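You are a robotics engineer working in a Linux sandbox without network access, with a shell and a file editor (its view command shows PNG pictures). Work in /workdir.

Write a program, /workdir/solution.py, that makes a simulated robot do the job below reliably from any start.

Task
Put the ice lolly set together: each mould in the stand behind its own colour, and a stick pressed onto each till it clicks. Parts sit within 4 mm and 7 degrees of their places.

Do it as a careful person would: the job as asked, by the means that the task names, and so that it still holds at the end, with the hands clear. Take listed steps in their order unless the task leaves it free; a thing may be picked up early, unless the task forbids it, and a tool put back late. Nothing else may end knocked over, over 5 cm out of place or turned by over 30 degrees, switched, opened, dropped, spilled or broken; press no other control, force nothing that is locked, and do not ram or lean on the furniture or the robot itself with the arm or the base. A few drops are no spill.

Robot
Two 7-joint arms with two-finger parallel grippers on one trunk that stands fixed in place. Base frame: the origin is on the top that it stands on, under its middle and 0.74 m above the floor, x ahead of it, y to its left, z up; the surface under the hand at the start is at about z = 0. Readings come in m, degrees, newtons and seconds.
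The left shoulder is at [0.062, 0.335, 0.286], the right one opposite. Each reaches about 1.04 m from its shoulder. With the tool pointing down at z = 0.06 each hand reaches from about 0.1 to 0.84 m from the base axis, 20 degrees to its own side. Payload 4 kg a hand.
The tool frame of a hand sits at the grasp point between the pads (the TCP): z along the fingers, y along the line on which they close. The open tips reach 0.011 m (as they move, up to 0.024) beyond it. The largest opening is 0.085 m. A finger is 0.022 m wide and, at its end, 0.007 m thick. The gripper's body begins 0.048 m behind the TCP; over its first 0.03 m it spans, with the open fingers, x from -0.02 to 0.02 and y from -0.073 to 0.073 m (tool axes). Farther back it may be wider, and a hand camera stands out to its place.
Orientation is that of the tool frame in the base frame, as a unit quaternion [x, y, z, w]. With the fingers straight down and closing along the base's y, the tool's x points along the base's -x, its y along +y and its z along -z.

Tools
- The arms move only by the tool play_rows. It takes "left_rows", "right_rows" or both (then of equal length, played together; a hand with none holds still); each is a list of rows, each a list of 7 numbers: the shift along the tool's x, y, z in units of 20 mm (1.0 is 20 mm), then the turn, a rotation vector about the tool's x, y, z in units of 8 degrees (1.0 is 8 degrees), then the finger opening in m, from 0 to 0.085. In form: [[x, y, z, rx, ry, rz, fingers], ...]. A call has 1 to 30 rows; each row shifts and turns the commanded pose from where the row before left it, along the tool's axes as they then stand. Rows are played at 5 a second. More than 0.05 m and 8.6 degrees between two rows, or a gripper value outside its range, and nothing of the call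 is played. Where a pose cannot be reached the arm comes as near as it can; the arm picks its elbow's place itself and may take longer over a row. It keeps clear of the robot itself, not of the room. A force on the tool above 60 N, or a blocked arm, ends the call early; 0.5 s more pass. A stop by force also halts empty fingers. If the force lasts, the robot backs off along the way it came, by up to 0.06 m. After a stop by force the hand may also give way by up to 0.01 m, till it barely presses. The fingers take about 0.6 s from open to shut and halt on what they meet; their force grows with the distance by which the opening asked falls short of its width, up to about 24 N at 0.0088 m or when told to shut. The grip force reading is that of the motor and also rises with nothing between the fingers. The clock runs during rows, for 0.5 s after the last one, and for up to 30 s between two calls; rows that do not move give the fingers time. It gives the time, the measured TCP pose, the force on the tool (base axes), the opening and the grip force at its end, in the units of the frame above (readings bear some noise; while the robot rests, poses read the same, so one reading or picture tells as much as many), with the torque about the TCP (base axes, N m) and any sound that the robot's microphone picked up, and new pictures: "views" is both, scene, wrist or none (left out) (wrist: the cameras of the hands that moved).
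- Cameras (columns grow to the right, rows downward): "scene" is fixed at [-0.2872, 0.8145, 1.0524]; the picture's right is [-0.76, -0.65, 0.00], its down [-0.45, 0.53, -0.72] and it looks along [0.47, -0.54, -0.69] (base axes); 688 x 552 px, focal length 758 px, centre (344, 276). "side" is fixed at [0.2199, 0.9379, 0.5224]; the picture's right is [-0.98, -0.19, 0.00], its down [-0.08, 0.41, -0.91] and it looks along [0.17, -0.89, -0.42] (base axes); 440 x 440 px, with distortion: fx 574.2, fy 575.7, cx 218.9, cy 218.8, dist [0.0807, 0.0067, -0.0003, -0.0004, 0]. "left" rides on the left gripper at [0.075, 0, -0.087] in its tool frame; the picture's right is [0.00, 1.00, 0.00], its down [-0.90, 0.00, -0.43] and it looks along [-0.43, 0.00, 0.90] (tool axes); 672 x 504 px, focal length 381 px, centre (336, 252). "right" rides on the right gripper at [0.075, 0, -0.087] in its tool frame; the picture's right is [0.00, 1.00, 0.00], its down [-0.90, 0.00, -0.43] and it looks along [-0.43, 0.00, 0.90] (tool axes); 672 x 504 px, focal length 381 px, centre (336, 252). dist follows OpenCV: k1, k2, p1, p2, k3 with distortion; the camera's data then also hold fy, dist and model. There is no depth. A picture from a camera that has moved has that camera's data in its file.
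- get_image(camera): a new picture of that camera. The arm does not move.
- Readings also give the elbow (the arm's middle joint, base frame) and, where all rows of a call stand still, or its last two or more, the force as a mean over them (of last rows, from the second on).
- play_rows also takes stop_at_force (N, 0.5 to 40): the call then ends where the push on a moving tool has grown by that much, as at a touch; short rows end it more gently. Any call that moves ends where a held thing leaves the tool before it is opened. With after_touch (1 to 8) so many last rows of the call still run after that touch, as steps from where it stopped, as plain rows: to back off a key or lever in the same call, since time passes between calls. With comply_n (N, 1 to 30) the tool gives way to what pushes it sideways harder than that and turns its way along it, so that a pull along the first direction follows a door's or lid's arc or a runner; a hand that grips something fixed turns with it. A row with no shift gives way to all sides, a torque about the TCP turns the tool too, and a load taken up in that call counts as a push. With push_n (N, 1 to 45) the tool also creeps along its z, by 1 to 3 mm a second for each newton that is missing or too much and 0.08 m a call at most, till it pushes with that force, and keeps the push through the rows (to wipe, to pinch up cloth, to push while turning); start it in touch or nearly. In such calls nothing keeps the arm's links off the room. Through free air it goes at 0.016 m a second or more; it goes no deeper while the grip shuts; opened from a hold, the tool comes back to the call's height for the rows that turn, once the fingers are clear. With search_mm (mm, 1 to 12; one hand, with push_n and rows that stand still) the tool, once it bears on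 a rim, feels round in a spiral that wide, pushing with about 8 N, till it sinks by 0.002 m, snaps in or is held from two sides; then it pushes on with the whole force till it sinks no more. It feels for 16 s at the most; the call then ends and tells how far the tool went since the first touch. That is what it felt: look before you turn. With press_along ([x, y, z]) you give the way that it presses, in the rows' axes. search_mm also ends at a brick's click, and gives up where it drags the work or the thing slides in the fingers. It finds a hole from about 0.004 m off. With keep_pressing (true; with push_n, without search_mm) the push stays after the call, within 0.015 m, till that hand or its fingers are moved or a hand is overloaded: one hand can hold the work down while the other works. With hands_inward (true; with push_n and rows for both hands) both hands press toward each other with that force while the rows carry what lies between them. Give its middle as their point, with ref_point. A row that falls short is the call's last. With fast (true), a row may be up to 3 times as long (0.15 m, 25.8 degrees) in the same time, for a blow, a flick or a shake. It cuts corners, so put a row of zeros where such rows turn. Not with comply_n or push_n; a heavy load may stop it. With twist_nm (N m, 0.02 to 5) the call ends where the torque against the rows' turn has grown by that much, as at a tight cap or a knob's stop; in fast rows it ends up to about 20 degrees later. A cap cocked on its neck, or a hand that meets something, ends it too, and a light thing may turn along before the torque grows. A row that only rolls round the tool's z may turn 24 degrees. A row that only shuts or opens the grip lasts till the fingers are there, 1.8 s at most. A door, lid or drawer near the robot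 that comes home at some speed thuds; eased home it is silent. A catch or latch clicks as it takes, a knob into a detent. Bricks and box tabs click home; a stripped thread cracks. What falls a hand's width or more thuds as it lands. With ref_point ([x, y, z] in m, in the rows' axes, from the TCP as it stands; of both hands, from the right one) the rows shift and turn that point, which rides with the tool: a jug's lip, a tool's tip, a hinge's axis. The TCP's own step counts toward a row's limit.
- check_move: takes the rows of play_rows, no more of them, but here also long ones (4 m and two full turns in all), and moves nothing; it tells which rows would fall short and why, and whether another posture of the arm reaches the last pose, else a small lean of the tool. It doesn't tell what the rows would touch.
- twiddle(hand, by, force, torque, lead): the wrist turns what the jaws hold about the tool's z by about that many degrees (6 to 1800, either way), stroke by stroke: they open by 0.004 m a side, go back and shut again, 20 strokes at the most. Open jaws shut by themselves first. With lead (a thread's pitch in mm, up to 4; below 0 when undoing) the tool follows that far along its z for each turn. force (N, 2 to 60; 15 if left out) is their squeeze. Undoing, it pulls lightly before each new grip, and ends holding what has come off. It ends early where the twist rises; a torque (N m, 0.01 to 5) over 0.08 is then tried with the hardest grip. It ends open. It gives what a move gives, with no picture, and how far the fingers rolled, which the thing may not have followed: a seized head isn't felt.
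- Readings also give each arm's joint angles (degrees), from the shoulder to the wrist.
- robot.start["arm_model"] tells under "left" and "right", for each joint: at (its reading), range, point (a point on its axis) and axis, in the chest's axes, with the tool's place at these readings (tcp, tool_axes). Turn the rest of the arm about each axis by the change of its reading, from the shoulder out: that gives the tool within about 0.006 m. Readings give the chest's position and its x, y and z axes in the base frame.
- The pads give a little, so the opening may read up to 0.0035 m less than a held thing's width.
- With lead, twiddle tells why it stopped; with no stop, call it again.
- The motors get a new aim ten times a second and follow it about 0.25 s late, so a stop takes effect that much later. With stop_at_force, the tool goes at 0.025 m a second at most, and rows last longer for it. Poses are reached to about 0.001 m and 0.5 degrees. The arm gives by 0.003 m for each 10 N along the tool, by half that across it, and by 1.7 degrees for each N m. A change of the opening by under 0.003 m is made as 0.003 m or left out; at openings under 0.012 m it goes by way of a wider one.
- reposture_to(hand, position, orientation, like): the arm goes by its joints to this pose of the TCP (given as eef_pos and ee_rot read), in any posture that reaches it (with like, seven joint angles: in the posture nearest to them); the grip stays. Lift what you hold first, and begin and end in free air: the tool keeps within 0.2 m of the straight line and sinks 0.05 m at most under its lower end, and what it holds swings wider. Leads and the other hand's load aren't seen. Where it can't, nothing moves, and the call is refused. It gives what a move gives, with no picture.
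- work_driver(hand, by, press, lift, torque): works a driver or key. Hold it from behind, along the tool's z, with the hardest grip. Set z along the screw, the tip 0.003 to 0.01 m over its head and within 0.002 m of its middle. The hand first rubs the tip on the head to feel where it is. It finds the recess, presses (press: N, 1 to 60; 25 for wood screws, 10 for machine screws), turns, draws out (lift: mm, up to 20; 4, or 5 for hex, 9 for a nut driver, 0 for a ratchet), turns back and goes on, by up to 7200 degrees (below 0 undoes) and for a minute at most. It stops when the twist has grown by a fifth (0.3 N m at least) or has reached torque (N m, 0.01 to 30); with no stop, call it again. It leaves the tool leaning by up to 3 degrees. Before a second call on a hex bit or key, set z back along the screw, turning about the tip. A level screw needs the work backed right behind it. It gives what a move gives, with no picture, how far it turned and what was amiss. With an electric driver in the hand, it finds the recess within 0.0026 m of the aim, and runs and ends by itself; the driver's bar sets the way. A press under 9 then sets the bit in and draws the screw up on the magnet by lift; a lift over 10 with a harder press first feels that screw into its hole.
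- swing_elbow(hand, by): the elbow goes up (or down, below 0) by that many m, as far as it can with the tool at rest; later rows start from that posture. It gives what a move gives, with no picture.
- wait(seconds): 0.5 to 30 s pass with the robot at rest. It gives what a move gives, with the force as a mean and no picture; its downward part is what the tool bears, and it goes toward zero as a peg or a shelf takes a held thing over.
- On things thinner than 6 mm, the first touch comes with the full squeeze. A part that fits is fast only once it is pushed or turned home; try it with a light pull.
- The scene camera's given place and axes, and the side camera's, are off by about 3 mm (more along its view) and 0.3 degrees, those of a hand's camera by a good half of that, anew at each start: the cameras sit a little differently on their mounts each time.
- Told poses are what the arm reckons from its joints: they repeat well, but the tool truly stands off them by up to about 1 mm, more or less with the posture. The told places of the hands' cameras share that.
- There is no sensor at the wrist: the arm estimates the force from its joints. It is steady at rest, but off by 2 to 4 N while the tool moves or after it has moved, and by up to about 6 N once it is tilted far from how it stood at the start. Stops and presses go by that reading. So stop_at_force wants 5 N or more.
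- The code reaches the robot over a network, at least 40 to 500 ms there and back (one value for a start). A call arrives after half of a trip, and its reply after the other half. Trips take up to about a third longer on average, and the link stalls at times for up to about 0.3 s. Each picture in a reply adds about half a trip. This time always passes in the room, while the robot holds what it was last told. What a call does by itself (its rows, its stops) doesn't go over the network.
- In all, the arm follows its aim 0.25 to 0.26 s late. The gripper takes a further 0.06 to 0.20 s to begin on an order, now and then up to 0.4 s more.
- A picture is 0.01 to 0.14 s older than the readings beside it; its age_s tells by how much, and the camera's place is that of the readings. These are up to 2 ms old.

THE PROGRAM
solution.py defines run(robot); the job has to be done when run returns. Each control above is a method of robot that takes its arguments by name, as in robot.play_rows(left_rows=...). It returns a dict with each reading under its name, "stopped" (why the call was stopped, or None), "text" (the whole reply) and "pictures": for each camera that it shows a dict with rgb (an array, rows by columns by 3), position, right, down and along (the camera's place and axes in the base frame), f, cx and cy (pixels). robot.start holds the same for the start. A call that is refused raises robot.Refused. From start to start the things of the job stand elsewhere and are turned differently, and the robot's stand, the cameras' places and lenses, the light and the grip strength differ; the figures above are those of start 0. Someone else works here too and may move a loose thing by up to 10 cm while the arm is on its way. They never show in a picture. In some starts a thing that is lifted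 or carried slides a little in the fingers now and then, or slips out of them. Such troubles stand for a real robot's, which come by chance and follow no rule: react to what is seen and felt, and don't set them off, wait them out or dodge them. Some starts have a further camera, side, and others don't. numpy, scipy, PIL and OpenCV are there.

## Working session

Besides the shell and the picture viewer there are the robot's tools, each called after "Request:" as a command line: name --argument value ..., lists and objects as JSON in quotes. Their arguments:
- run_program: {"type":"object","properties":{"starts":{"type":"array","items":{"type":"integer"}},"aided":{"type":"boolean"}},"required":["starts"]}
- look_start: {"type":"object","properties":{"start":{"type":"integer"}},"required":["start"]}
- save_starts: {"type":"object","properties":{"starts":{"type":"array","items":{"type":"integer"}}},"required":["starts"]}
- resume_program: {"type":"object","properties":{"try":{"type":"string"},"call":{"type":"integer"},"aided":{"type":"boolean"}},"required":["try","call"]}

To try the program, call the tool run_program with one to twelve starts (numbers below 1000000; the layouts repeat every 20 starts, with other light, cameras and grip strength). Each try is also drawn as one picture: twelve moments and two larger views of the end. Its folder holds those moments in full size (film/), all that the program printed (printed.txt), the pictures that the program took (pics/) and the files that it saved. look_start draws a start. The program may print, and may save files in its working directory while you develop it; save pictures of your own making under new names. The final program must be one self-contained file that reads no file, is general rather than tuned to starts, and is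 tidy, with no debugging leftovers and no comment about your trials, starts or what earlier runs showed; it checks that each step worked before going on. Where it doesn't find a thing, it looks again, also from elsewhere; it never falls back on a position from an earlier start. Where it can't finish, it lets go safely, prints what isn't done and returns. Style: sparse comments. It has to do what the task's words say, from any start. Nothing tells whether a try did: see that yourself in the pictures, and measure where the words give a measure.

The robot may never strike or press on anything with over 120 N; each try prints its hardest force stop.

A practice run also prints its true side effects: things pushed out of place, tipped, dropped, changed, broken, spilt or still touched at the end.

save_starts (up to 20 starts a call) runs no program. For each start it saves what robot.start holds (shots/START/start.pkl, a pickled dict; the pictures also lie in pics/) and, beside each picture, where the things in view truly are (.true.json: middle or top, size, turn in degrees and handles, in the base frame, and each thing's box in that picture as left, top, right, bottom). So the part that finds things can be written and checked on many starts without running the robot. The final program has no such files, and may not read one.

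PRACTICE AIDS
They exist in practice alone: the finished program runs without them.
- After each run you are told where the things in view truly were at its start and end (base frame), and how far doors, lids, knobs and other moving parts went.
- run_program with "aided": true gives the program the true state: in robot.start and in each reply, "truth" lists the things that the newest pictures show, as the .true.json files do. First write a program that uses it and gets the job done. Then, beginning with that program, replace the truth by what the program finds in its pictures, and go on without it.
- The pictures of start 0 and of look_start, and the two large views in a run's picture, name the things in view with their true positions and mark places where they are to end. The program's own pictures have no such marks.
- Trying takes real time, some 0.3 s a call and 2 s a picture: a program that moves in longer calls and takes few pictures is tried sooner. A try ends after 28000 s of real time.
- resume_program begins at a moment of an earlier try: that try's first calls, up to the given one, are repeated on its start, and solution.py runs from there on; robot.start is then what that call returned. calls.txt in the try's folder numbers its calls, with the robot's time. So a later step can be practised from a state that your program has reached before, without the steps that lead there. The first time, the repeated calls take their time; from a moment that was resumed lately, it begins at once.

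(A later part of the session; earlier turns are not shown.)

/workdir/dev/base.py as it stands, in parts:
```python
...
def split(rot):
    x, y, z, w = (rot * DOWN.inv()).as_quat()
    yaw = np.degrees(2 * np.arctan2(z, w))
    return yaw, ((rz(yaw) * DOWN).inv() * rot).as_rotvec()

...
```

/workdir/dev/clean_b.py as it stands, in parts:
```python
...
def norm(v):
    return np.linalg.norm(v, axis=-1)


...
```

View /workdir/m0.png

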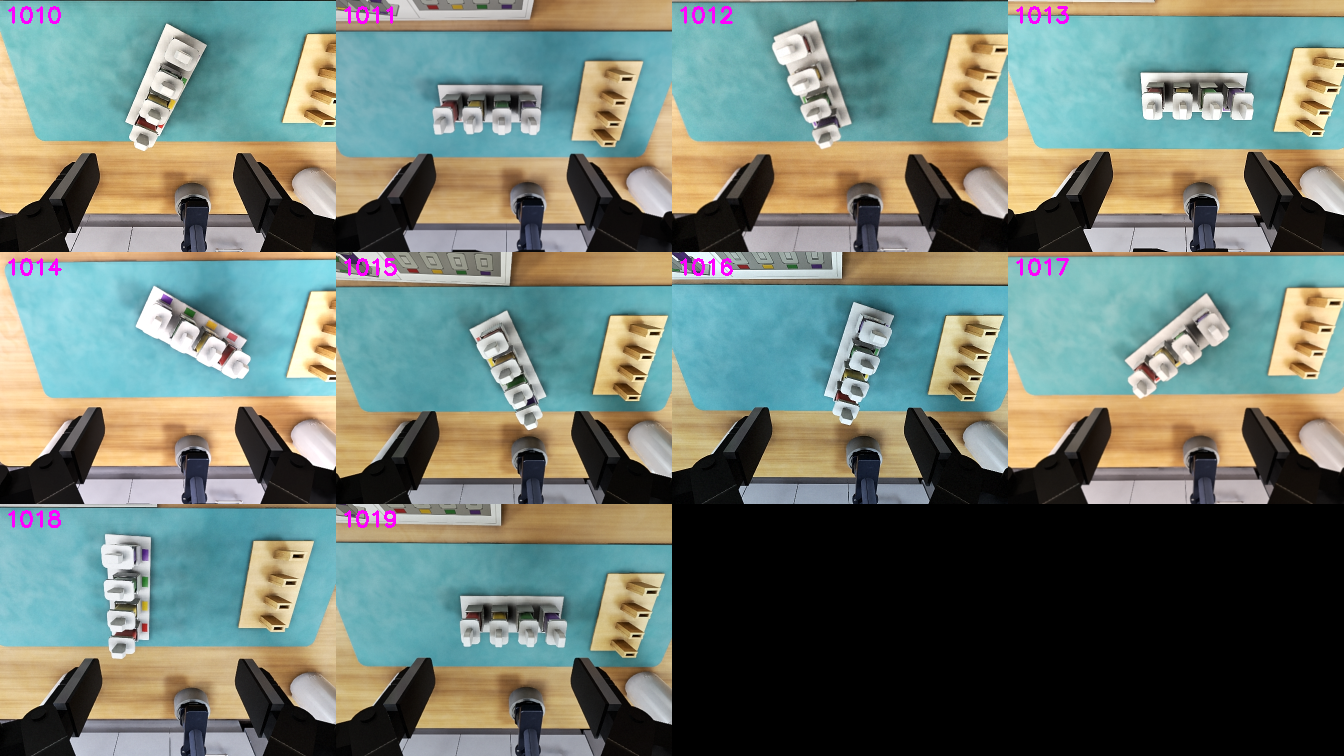

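Request:
run_program --starts '[1020,1021,1022,1023,1024,1025,1026,1027,1028,1029]'

```text
start 1020: the program ran to its end; ended at 370 s after 154 calls; force stops 0; side effects: none; picture: runs/033_start1020/film.png
truly, at the start (base frame, m): lolly stand middle [0.332, 0.122, 0.031], turned 53.0 degrees; red lolly mould middle [0.395, 0.41, 0.052], turned -90.0 degrees; yellow lolly mould middle [0.271, 0.31, 0.052], turned -19.0 degrees; green lolly mould middle [0.26, 0.393, 0.052], turned 168.0 degrees; purple lolly mould middle [0.4, 0.31, 0.052], turned -90.0 degrees; lolly stick middle [0.27, -0.16, 0.063], turned 0.0 degrees; lolly stick middle [0.317, -0.16, 0.063], turned 0.0 degrees; lolly stick middle [0.363, -0.16, 0.063], turned 0.0 degrees; lolly stick middle [0.41, -0.16, 0.063], turned 0.0 degrees; lolly set leaflet middle [0.601, 0.285, 0.133], turned -91.0 degrees; stick rest middle [0.34, -0.16, 0.039], turned -90.0 degrees; teal prep board middle [0.34, 0.1, 0.004], turned -90.0 degrees
truly, at the end (base frame, m): lolly stand middle [0.332, 0.122, 0.031], turned 53.0 degrees; red lolly mould middle [0.283, 0.059, 0.057], turned -127.0 degrees; yellow lolly mould middle [0.317, 0.101, 0.057], turned -127.0 degrees; green lolly mould middle [0.349, 0.145, 0.057], turned 53.0 degrees; purple lolly mould middle [0.382, 0.187, 0.057], turned -127.0 degrees; lolly stick middle [0.349, 0.145, 0.092], turned 52.0 degrees; lolly stick middle [0.283, 0.059, 0.092], turned 52.0 degrees; lolly stick middle [0.317, 0.101, 0.092], turned 53.0 degrees; lolly stick middle [0.382, 0.187, 0.092], turned 53.0 degrees; lolly set leaflet middle [0.601, 0.285, 0.133], turned -91.0 degrees; stick rest middle [0.339, -0.16, 0.039], turned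 -90.0 degrees
The set is put together.

start 1021: the program ran to its end; ended at 317 s after 148 calls; force stops 0; side effects: none; picture: runs/033_start1021/film.png
truly, at the start (base frame, m): lolly stand middle [0.317, 0.025, 0.031], turned -82.0 degrees; red lolly mould middle [0.386, 0.301, 0.052], turned 161.0 degrees; yellow lolly mould middle [0.26, 0.205, 0.052], turned -90.0 degrees; green lolly mould middle [0.255, 0.305, 0.052], turned -90.0 degrees; purple lolly mould middle [0.375, 0.215, 0.052], turned -90.0 degrees; lolly stick middle [0.244, -0.255, 0.063], turned 0.0 degrees; lolly stick middle [0.291, -0.255, 0.063], turned 0.0 degrees; lolly stick middle [0.338, -0.255, 0.063], turned 0.0 degrees; lolly stick middle [0.384, -0.255, 0.063], turned 0.0 degrees; lolly set leaflet middle [0.593, 0.208, 0.133], turned -90.0 degrees; stick rest middle [0.314, -0.255, 0.039], turned -90.0 degrees; teal prep board middle [0.315, 0.005, 0.004], turned -90.0 degrees
truly, at the end (base frame, m): lolly stand middle [0.317, 0.025, 0.031], turned -81.0 degrees; red lolly mould middle [0.305, 0.105, 0.057], turned 99.0 degrees; yellow lolly mould middle [0.313, 0.052, 0.057], turned -82.0 degrees; green lolly mould middle [0.32, -0.001, 0.057], turned -82.0 degrees; purple lolly mould middle [0.33, -0.056, 0.057], turned -81.0 degrees; lolly stick middle [0.33, -0.056, 0.092], turned -82.0 degrees; lolly stick middle [0.313, 0.052, 0.092], turned -81.0 degrees; lolly stick middle [0.305, 0.105, 0.092], turned -82.0 degrees; lolly stick middle [0.32, -0.001, 0.092], turned -81.0 degrees; stick rest middle [0.314, -0.255, 0.039], turned -90.0 degrees; lolly set leaflet middle [0.593, 0.208, 0.133], turned -90.0 degrees
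The set is put together.

start 1022: the program ran to its end; ended at 324 s after 148 calls; force stops 0; side effects: none; picture: runs/033_start1022/film.png
truly, at the start (base frame, m): lolly stand middle [0.305, 0.083, 0.031], turned 17.0 degrees; red lolly mould middle [0.345, 0.36, 0.052], turned -90.0 degrees; yellow lolly mould middle [0.253, 0.243, 0.052], turned -24.0 degrees; green lolly mould middle [0.23, 0.35, 0.052], turned -90.0 degrees; purple lolly mould middle [0.35, 0.26, 0.052], turned -90.0 degrees; lolly stick middle [0.22, -0.21, 0.063], turned 0.0 degrees; lolly stick middle [0.267, -0.21, 0.063], turned 0.0 degrees; lolly stick middle [0.313, -0.21, 0.063], turned 0.0 degrees; lolly stick middle [0.36, -0.21, 0.063], turned 0.0 degrees; lolly set leaflet middle [0.538, 0.25, 0.133], turned -90.0 degrees; stick rest middle [0.29, -0.21, 0.039], turned -90.0 degrees; teal prep board middle [0.29, 0.05, 0.004], turned -90.0 degrees
truly, at the end (base frame, m): lolly stand middle [0.305, 0.084, 0.031], turned 17.0 degrees; red lolly mould middle [0.228, 0.06, 0.057], turned -163.0 degrees; yellow lolly mould middle [0.279, 0.076, 0.057], turned 18.0 degrees; green lolly mould middle [0.331, 0.092, 0.057], turned -163.0 degrees; purple lolly mould middle [0.383, 0.109, 0.057], turned -163.0 degrees; lolly stick middle [0.383, 0.109, 0.092], turned 17.0 degrees; lolly stick middle [0.279, 0.076, 0.092], turned 17.0 degrees; lolly stick middle [0.228, 0.06, 0.092], turned 17.0 degrees; lolly stick middle [0.331, 0.092, 0.092], turned 17.0 degrees; lolly set leaflet middle [0.538, 0.25, 0.133], turned -90.0 degrees; stick rest middle [0.29, -0.21, 0.039], turned -90.0 degrees
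The set is put together.

start 1023: the program ran to its end; ended at 316 s after 147 calls; force stops 0; side effects: none; picture: runs/033_start1023/film.png
truly, at the start (base frame, m): lolly stand middle [0.348, 0.036, 0.031], turned 108.0 degrees; red lolly mould middle [0.391, 0.31, 0.052], turned -91.0 degrees; yellow lolly mould middle [0.299, 0.234, 0.052], turned -173.0 degrees; green lolly mould middle [0.276, 0.301, 0.052], turned -91.0 degrees; purple lolly mould middle [0.395, 0.21, 0.052], turned -91.0 degrees; lolly stick middle [0.261, -0.259, 0.063], turned -1.0 degrees; lolly stick middle [0.307, -0.259, 0.063], turned -1.0 degrees; lolly stick middle [0.354, -0.26, 0.063], turned -1.0 degrees; lolly stick middle [0.401, -0.26, 0.063], turned -1.0 degrees; lolly set leaflet middle [0.595, 0.205, 0.133], turned -91.0 degrees; stick rest middle [0.331, -0.26, 0.039], turned -91.0 degrees; teal prep board middle [0.333, 0.0, 0.004], turned -91.0 degrees
truly, at the end (base frame, m): lolly stand middle [0.347, 0.036, 0.031], turned 108.0 degrees; red lolly mould middle [0.372, -0.041, 0.057], turned -72.0 degrees; yellow lolly mould middle [0.356, 0.011, 0.057], turned -72.0 degrees; green lolly mould middle [0.339, 0.062, 0.057], turned -72.0 degrees; purple lolly mould middle [0.322, 0.113, 0.057], turned -72.0 degrees; lolly stick middle [0.322, 0.113, 0.092], turned 108.0 degrees; lolly stick middle [0.356, 0.011, 0.092], turned -72.0 degrees; lolly stick middle [0.372, -0.041, 0.092], turned -71.0 degrees; lolly stick middle [0.339, 0.062, 0.092], turned -72.0 degrees; stick rest middle [0.331, -0.26, 0.039], turned -91.0 degrees; lolly set leaflet middle [0.595, 0.205, 0.133], turned -91.0 degrees
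The set is put together.

start 1024: the program ran to its end; ended at 390 s after 164 calls; force stops 0; side effects: none; picture: runs/033_start1024/film.png
truly, at the start (base frame, m): lolly stand middle [0.29, 0.05, 0.031], turned -90.0 degrees; red lolly mould middle [0.34, 0.373, 0.052], turned -78.0 degrees; yellow lolly mould middle [0.254, 0.249, 0.052], turned -111.0 degrees; green lolly mould middle [0.23, 0.35, 0.052], turned -90.0 degrees; purple lolly mould middle [0.35, 0.26, 0.052], turned -90.0 degrees; lolly stick middle [0.22, -0.21, 0.063], turned 0.0 degrees; lolly stick middle [0.267, -0.21, 0.063], turned 0.0 degrees; lolly stick middle [0.313, -0.21, 0.063], turned 0.0 degrees; lolly stick middle [0.36, -0.21, 0.063], turned 0.0 degrees; lolly set leaflet middle [0.552, 0.271, 0.133], turned -88.0 degrees; stick rest middle [0.29, -0.21, 0.039], turned -90.0 degrees; teal prep board middle [0.29, 0.05, 0.004], turned -90.0 degrees
truly, at the end (base frame, m): lolly stand middle [0.289, 0.05, 0.031], turned -90.0 degrees; red lolly mould middle [0.288, 0.132, 0.057], turned -90.0 degrees; yellow lolly mould middle [0.289, 0.078, 0.057], turned -90.0 degrees; green lolly mould middle [0.29, 0.023, 0.057], turned -90.0 degrees; purple lolly mould middle [0.289, -0.03, 0.057], turned -90.0 degrees; lolly stick middle [0.29, 0.023, 0.092], turned 90.0 degrees; lolly stick middle [0.288, 0.132, 0.092], turned -90.0 degrees; lolly stick middle [0.289, 0.078, 0.092], turned -90.0 degrees; lolly stick middle [0.289, -0.03, 0.092], turned -90.0 degrees; lolly set leaflet middle [0.552, 0.271, 0.133], turned -88.0 degrees; stick rest middle [0.291, -0.21, 0.039], turned -90.0 degrees
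The set is put together.

start 1025: the program ran to its end; ended at 355 s after 151 calls; force stops 0; side effects: none; picture: runs/033_start1025/film.png
truly, at the start (base frame, m): lolly stand middle [0.282, 0.147, 0.031], turned 2.0 degrees; red lolly mould middle [0.345, 0.41, 0.052], turned -90.0 degrees; yellow lolly mould middle [0.244, 0.334, 0.052], turned -123.0 degrees; green lolly mould middle [0.23, 0.4, 0.052], turned -90.0 degrees; purple lolly mould middle [0.35, 0.31, 0.052], turned -90.0 degrees; lolly stick middle [0.22, -0.16, 0.063], turned 0.0 degrees; lolly stick middle [0.267, -0.16, 0.063], turned 0.0 degrees; lolly stick middle [0.313, -0.16, 0.063], turned 0.0 degrees; lolly stick middle [0.36, -0.16, 0.063], turned 0.0 degrees; lolly set leaflet middle [0.554, 0.278, 0.133], turned -91.0 degrees; stick rest middle [0.29, -0.16, 0.039], turned -90.0 degrees; teal prep board middle [0.29, 0.1, 0.004], turned -90.0 degrees
truly, at the end (base frame, m): lolly stand middle [0.282, 0.148, 0.031], turned 2.0 degrees; red lolly mould middle [0.202, 0.145, 0.057], turned -177.0 degrees; yellow lolly mould middle [0.254, 0.148, 0.057], turned -178.0 degrees; green lolly mould middle [0.31, 0.15, 0.057], turned -178.0 degrees; purple lolly mould middle [0.363, 0.152, 0.057], turned -178.0 degrees; lolly stick middle [0.31, 0.15, 0.092], turned 2.0 degrees; lolly stick middle [0.202, 0.145, 0.092], turned 2.0 degrees; lolly stick middle [0.254, 0.148, 0.092], turned 2.0 degrees; lolly stick middle [0.363, 0.152, 0.092], turned 2.0 degrees; lolly set leaflet middle [0.554, 0.278, 0.133], turned -91.0 degrees; stick rest middle [0.29, -0.16, 0.039], turned -90.0 degrees
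The set is put together.

start 1026: the program ran to its end; ended at 494 s after 177 calls; force stops 0; side effects: none; picture: runs/033_start1026/film.png
truly, at the start (base frame, m): lolly stand middle [0.314, 0.044, 0.031], turned -5.0 degrees; red lolly mould middle [0.362, 0.312, 0.052], turned -88.0 degrees; yellow lolly mould middle [0.256, 0.198, 0.052], turned -88.0 degrees; green lolly mould middle [0.247, 0.298, 0.052], turned -88.0 degrees; purple lolly mould middle [0.356, 0.209, 0.052], turned -111.0 degrees; lolly stick middle [0.259, -0.262, 0.063], turned 2.0 degrees; lolly stick middle [0.305, -0.26, 0.063], turned 2.0 degrees; lolly stick middle [0.352, -0.259, 0.063], turned 2.0 degrees; lolly stick middle [0.399, -0.257, 0.063], turned 2.0 degrees; lolly set leaflet middle [0.595, 0.123, 0.133], turned -88.0 degrees; stick rest middle [0.329, -0.259, 0.039], turned -88.0 degrees; teal prep board middle [0.319, 0.0, 0.004], turned -88.0 degrees
truly, at the end (base frame, m): lolly stand middle [0.314, 0.046, 0.031], turned -5.0 degrees; red lolly mould middle [0.233, 0.052, 0.057], turned 176.0 degrees; yellow lolly mould middle [0.287, 0.048, 0.057], turned 175.0 degrees; green lolly mould middle [0.341, 0.043, 0.057], turned 175.0 degrees; purple lolly mould middle [0.395, 0.039, 0.057], turned 175.0 degrees; lolly stick middle [0.341, 0.043, 0.092], turned -6.0 degrees; lolly stick middle [0.233, 0.052, 0.092], turned -5.0 degrees; lolly stick middle [0.287, 0.048, 0.092], turned -5.0 degrees; lolly stick middle [0.395, 0.039, 0.092], turned -5.0 degrees; stick rest middle [0.328, -0.259, 0.039], turned -88.0 degrees
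Looking again: a part slipped out of the fingers.
The set is put together.

start 1027: the program ran to its end; ended at 344 s after 147 calls; force stops 0; side effects: none; picture: runs/033_start1027/film.png
truly, at the start (base frame, m): lolly stand middle [0.323, 0.004, 0.031], turned -88.0 degrees; red lolly mould middle [0.369, 0.316, 0.052], turned -88.0 degrees; yellow lolly mould middle [0.262, 0.203, 0.052], turned -88.0 degrees; green lolly mould middle [0.254, 0.303, 0.052], turned -88.0 degrees; purple lolly mould middle [0.377, 0.216, 0.052], turned -88.0 degrees; lolly stick middle [0.26, -0.257, 0.063], turned 2.0 degrees; lolly stick middle [0.307, -0.256, 0.063], turned 2.0 degrees; lolly stick middle [0.354, -0.255, 0.063], turned 2.0 degrees; lolly stick middle [0.4, -0.253, 0.063], turned 2.0 degrees; lolly set leaflet middle [0.593, 0.131, 0.133], turned -90.0 degrees; stick rest middle [0.33, -0.255, 0.039], turned -88.0 degrees; teal prep board middle [0.323, 0.004, 0.004], turned -88.0 degrees
truly, at the end (base frame, m): lolly stand middle [0.32, 0.005, 0.031], turned -88.0 degrees; red lolly mould middle [0.317, 0.086, 0.057], turned -88.0 degrees; yellow lolly mould middle [0.318, 0.032, 0.057], turned -89.0 degrees; green lolly mould middle [0.32, -0.022, 0.057], turned -88.0 degrees; purple lolly mould middle [0.323, -0.076, 0.057], turned -88.0 degrees; lolly stick middle [0.32, -0.022, 0.092], turned -89.0 degrees; lolly stick middle [0.317, 0.086, 0.092], turned -89.0 degrees; lolly stick middle [0.318, 0.032, 0.092], turned -89.0 degrees; lolly stick middle [0.323, -0.076, 0.092], turned -88.0 degrees; stick rest middle [0.33, -0.255, 0.039], turned -89.0 degrees
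The set is put together.

start 1028: the program ran to its end; ended at 372 s after 150 calls; force stops 0; side effects: none; picture: runs/033_start1028/film.png
truly, at the start (base frame, m): lolly stand middle [0.335, 0.076, 0.031], turned -175.0 degrees; red lolly mould middle [0.395, 0.36, 0.052], turned -90.0 degrees; yellow lolly mould middle [0.285, 0.25, 0.052], turned -90.0 degrees; green lolly mould middle [0.299, 0.343, 0.052], turned 129.0 degrees; purple lolly mould middle [0.381, 0.277, 0.052], turned 34.0 degrees; lolly stick middle [0.27, -0.21, 0.063], turned 0.0 degrees; lolly stick middle [0.317, -0.21, 0.063], turned 0.0 degrees; lolly stick middle [0.363, -0.21, 0.063], turned 0.0 degrees; lolly stick middle [0.41, -0.21, 0.063], turned 0.0 degrees; stick rest middle [0.34, -0.21, 0.039], turned -90.0 degrees; teal prep board middle [0.34, 0.05, 0.004], turned -90.0 degrees; lolly set leaflet middle [0.598, 0.264, 0.133], turned -89.0 degrees
truly, at the end (base frame, m): lolly stand middle [0.336, 0.077, 0.031], turned -175.0 degrees; red lolly mould middle [0.417, 0.084, 0.057], turned -175.0 degrees; yellow lolly mould middle [0.364, 0.079, 0.057], turned -175.0 degrees; green lolly mould middle [0.309, 0.075, 0.057], turned 5.0 degrees; purple lolly mould middle [0.256, 0.071, 0.057], turned 5.0 degrees; lolly stick middle [0.309, 0.075, 0.092], turned 4.0 degrees; lolly stick middle [0.417, 0.084, 0.092], turned 5.0 degrees; lolly stick middle [0.364, 0.079, 0.092], turned 4.0 degrees; lolly stick middle [0.256, 0.071, 0.092], turned 5.0 degrees; stick rest middle [0.34, -0.21, 0.039], turned -90.0 degrees; lolly set leaflet middle [0.598, 0.264, 0.133], turned -89.0 degrees
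The set is put together.

start 1029: the program ran to its end; ended at 403 s after 152 calls; force stops 0; side effects: none; picture: runs/033_start1029/film.png
truly, at the start (base frame, m): lolly stand middle [0.328, 0.022, 0.031], turned 75.0 degrees; red lolly mould middle [0.395, 0.31, 0.052], turned -90.0 degrees; yellow lolly mould middle [0.268, 0.218, 0.052], turned -41.0 degrees; green lolly mould middle [0.283, 0.31, 0.052], turned 147.0 degrees; purple lolly mould middle [0.4, 0.21, 0.052], turned -90.0 degrees; lolly stick middle [0.27, -0.26, 0.063], turned 0.0 degrees; lolly stick middle [0.317, -0.26, 0.063], turned 0.0 degrees; lolly stick middle [0.363, -0.26, 0.063], turned 0.0 degrees; lolly stick middle [0.41, -0.26, 0.063], turned 0.0 degrees; lolly set leaflet middle [0.595, 0.217, 0.133], turned -88.0 degrees; stick rest middle [0.34, -0.26, 0.039], turned -90.0 degrees; teal prep board middle [0.34, 0.0, 0.004], turned -90.0 degrees
truly, at the end (base frame, m): lolly stand middle [0.328, 0.022, 0.031], turned 75.0 degrees; red lolly mould middle [0.308, -0.056, 0.057], turned -105.0 degrees; yellow lolly mould middle [0.322, -0.004, 0.057], turned -105.0 degrees; green lolly mould middle [0.336, 0.048, 0.057], turned 75.0 degrees; purple lolly mould middle [0.35, 0.1, 0.057], turned -105.0 degrees; lolly stick middle [0.336, 0.048, 0.092], turned -104.0 degrees; lolly stick middle [0.308, -0.056, 0.092], turned -104.0 degrees; lolly stick middle [0.322, -0.004, 0.092], turned -105.0 degrees; lolly stick middle [0.35, 0.1, 0.092], turned -104.0 degrees; stick rest middle [0.34, -0.26, 0.039], turned -90.0 degrees; lolly set leaflet middle [0.595, 0.217, 0.133], turned -88.0 degrees
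The set is put together.
```

```bash
cd /workdir; md5sum solution.py dev/clean_b.py runs/03[23]_start*/solution.py | cut -c1-32 | sort | uniq -c; grep -c slipped runs/03[23]_start*/printed.txt | grep -v ':0'; cat runs/03[23]_start*/printed.txt | sort | uniq -c
python - <<'E'
import numpy as np
# start: stand x y yaw | red, yellow, green, purple mould x y yaw (true end places, mm and degrees)
D="""1010 330 82 -26 257 117 154 306 94 -26 355 71 155 403 48 154
1011 290 100 -90 290 181 -90 291 127 90 289 73 -90 289 19 -90
1012 337 121 -161 413 148 -162 362 131 -161 311 113 -161 260 96 -161
1013 316 31 -90 317 113 -90 317 59 -91 316 4 89 316 -49 -90
1014 345 18 62 308 -53 -118 332 -5 -118 358 43 -118 384 90 62
1015 273 55 -154 346 91 -154 298 68 -154 249 43 26 200 19 -154
1016 287 33 -17 210 57 -17 261 40 163 313 25 -17 364 10 -17
1017 320 71 -52 270 135 -53 303 93 128 337 51 -52 371 7 -51
1018 329 154 -3 248 160 177 302 155 -3 356 153 177 410 150 177
1019 275 50 -90 275 131 -90 274 77 90 275 22 90 274 -31 -90
1020 332 122 53 283 59 -127 317 101 -127 349 145 53 382 187 -127
1021 317 25 -81 305 105 99 313 52 -82 320 -1 -82 330 -56 -81
1022 305 84 17 228 60 -163 279 76 18 331 92 -163 383 109 -163
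1023 347 36 108 372 -41 -72 356 11 -72 339 62 -72 322 113 -72
1024 289 50 -90 288 132 -90 289 78 -90 290 23 -90 289 -30 -90
1025 282 148 2 202 145 -177 254 148 -178 310 150 -178 363 152 -178
1026 314 46 -5 233 52 176 287 48 175 341 43 175 395 39 175
1027 320 5 -88 317 86 -88 318 32 -89 320 -22 -88 323 -76 -88
1028 336 77 -175 417 84 -175 364 79 -175 309 75 5 256 71 5
1029 328 22 75 308 -56 -105 322 -4 -105 336 48 75 350 100 -105"""
R=np.array([l.split() for l in D.splitlines()],float); out=[]
for r in R:
    a=np.radians(r[3]); m=r[4:].reshape(4,3)
    want=r[1:3]+np.outer((np.arange(4)-1.5)*54.4,[np.cos(a),np.sin(a)])
    out.append((np.linalg.norm(m[:,:2]-want,axis=1).max(),np.abs((m[:,2]-r[3]+90)%180-90).max()))
print('worst mm, degrees:',np.max(out,0).round(1))
E
```

```text
     22 8c42e969f24da2597267e619166786c4
runs/032_start1011/printed.txt:1
runs/032_start1015/printed.txt:1
runs/032_start1016/printed.txt:1
runs/033_start1026/printed.txt:1
      4 Looking again: a part slipped out of the fingers.
     20 The set is put together.
worst mm, degrees: [2.2 1. ]
```

View /workdir/runs/033_start1026/film.png

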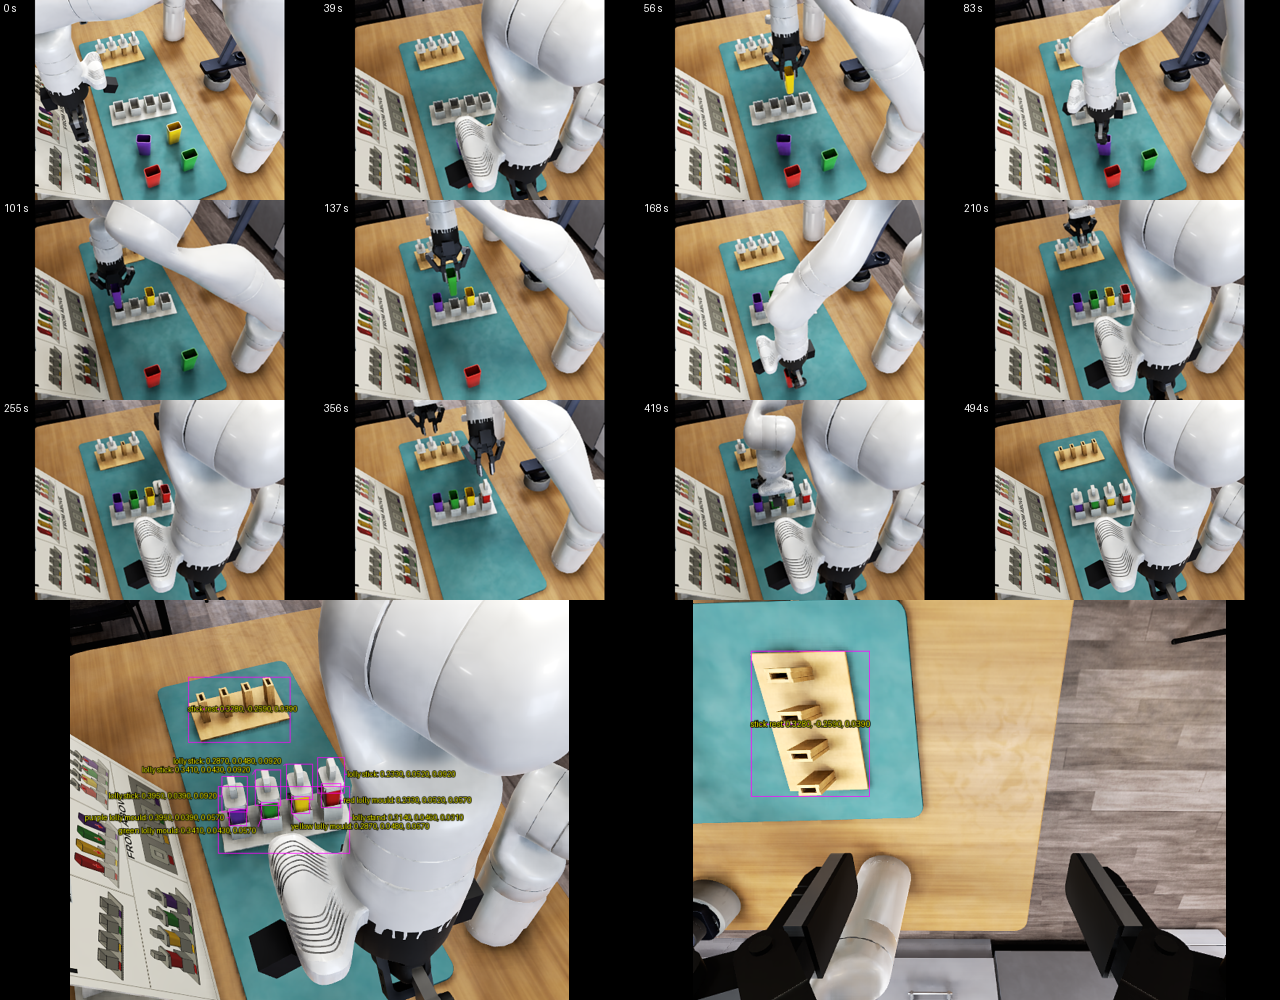

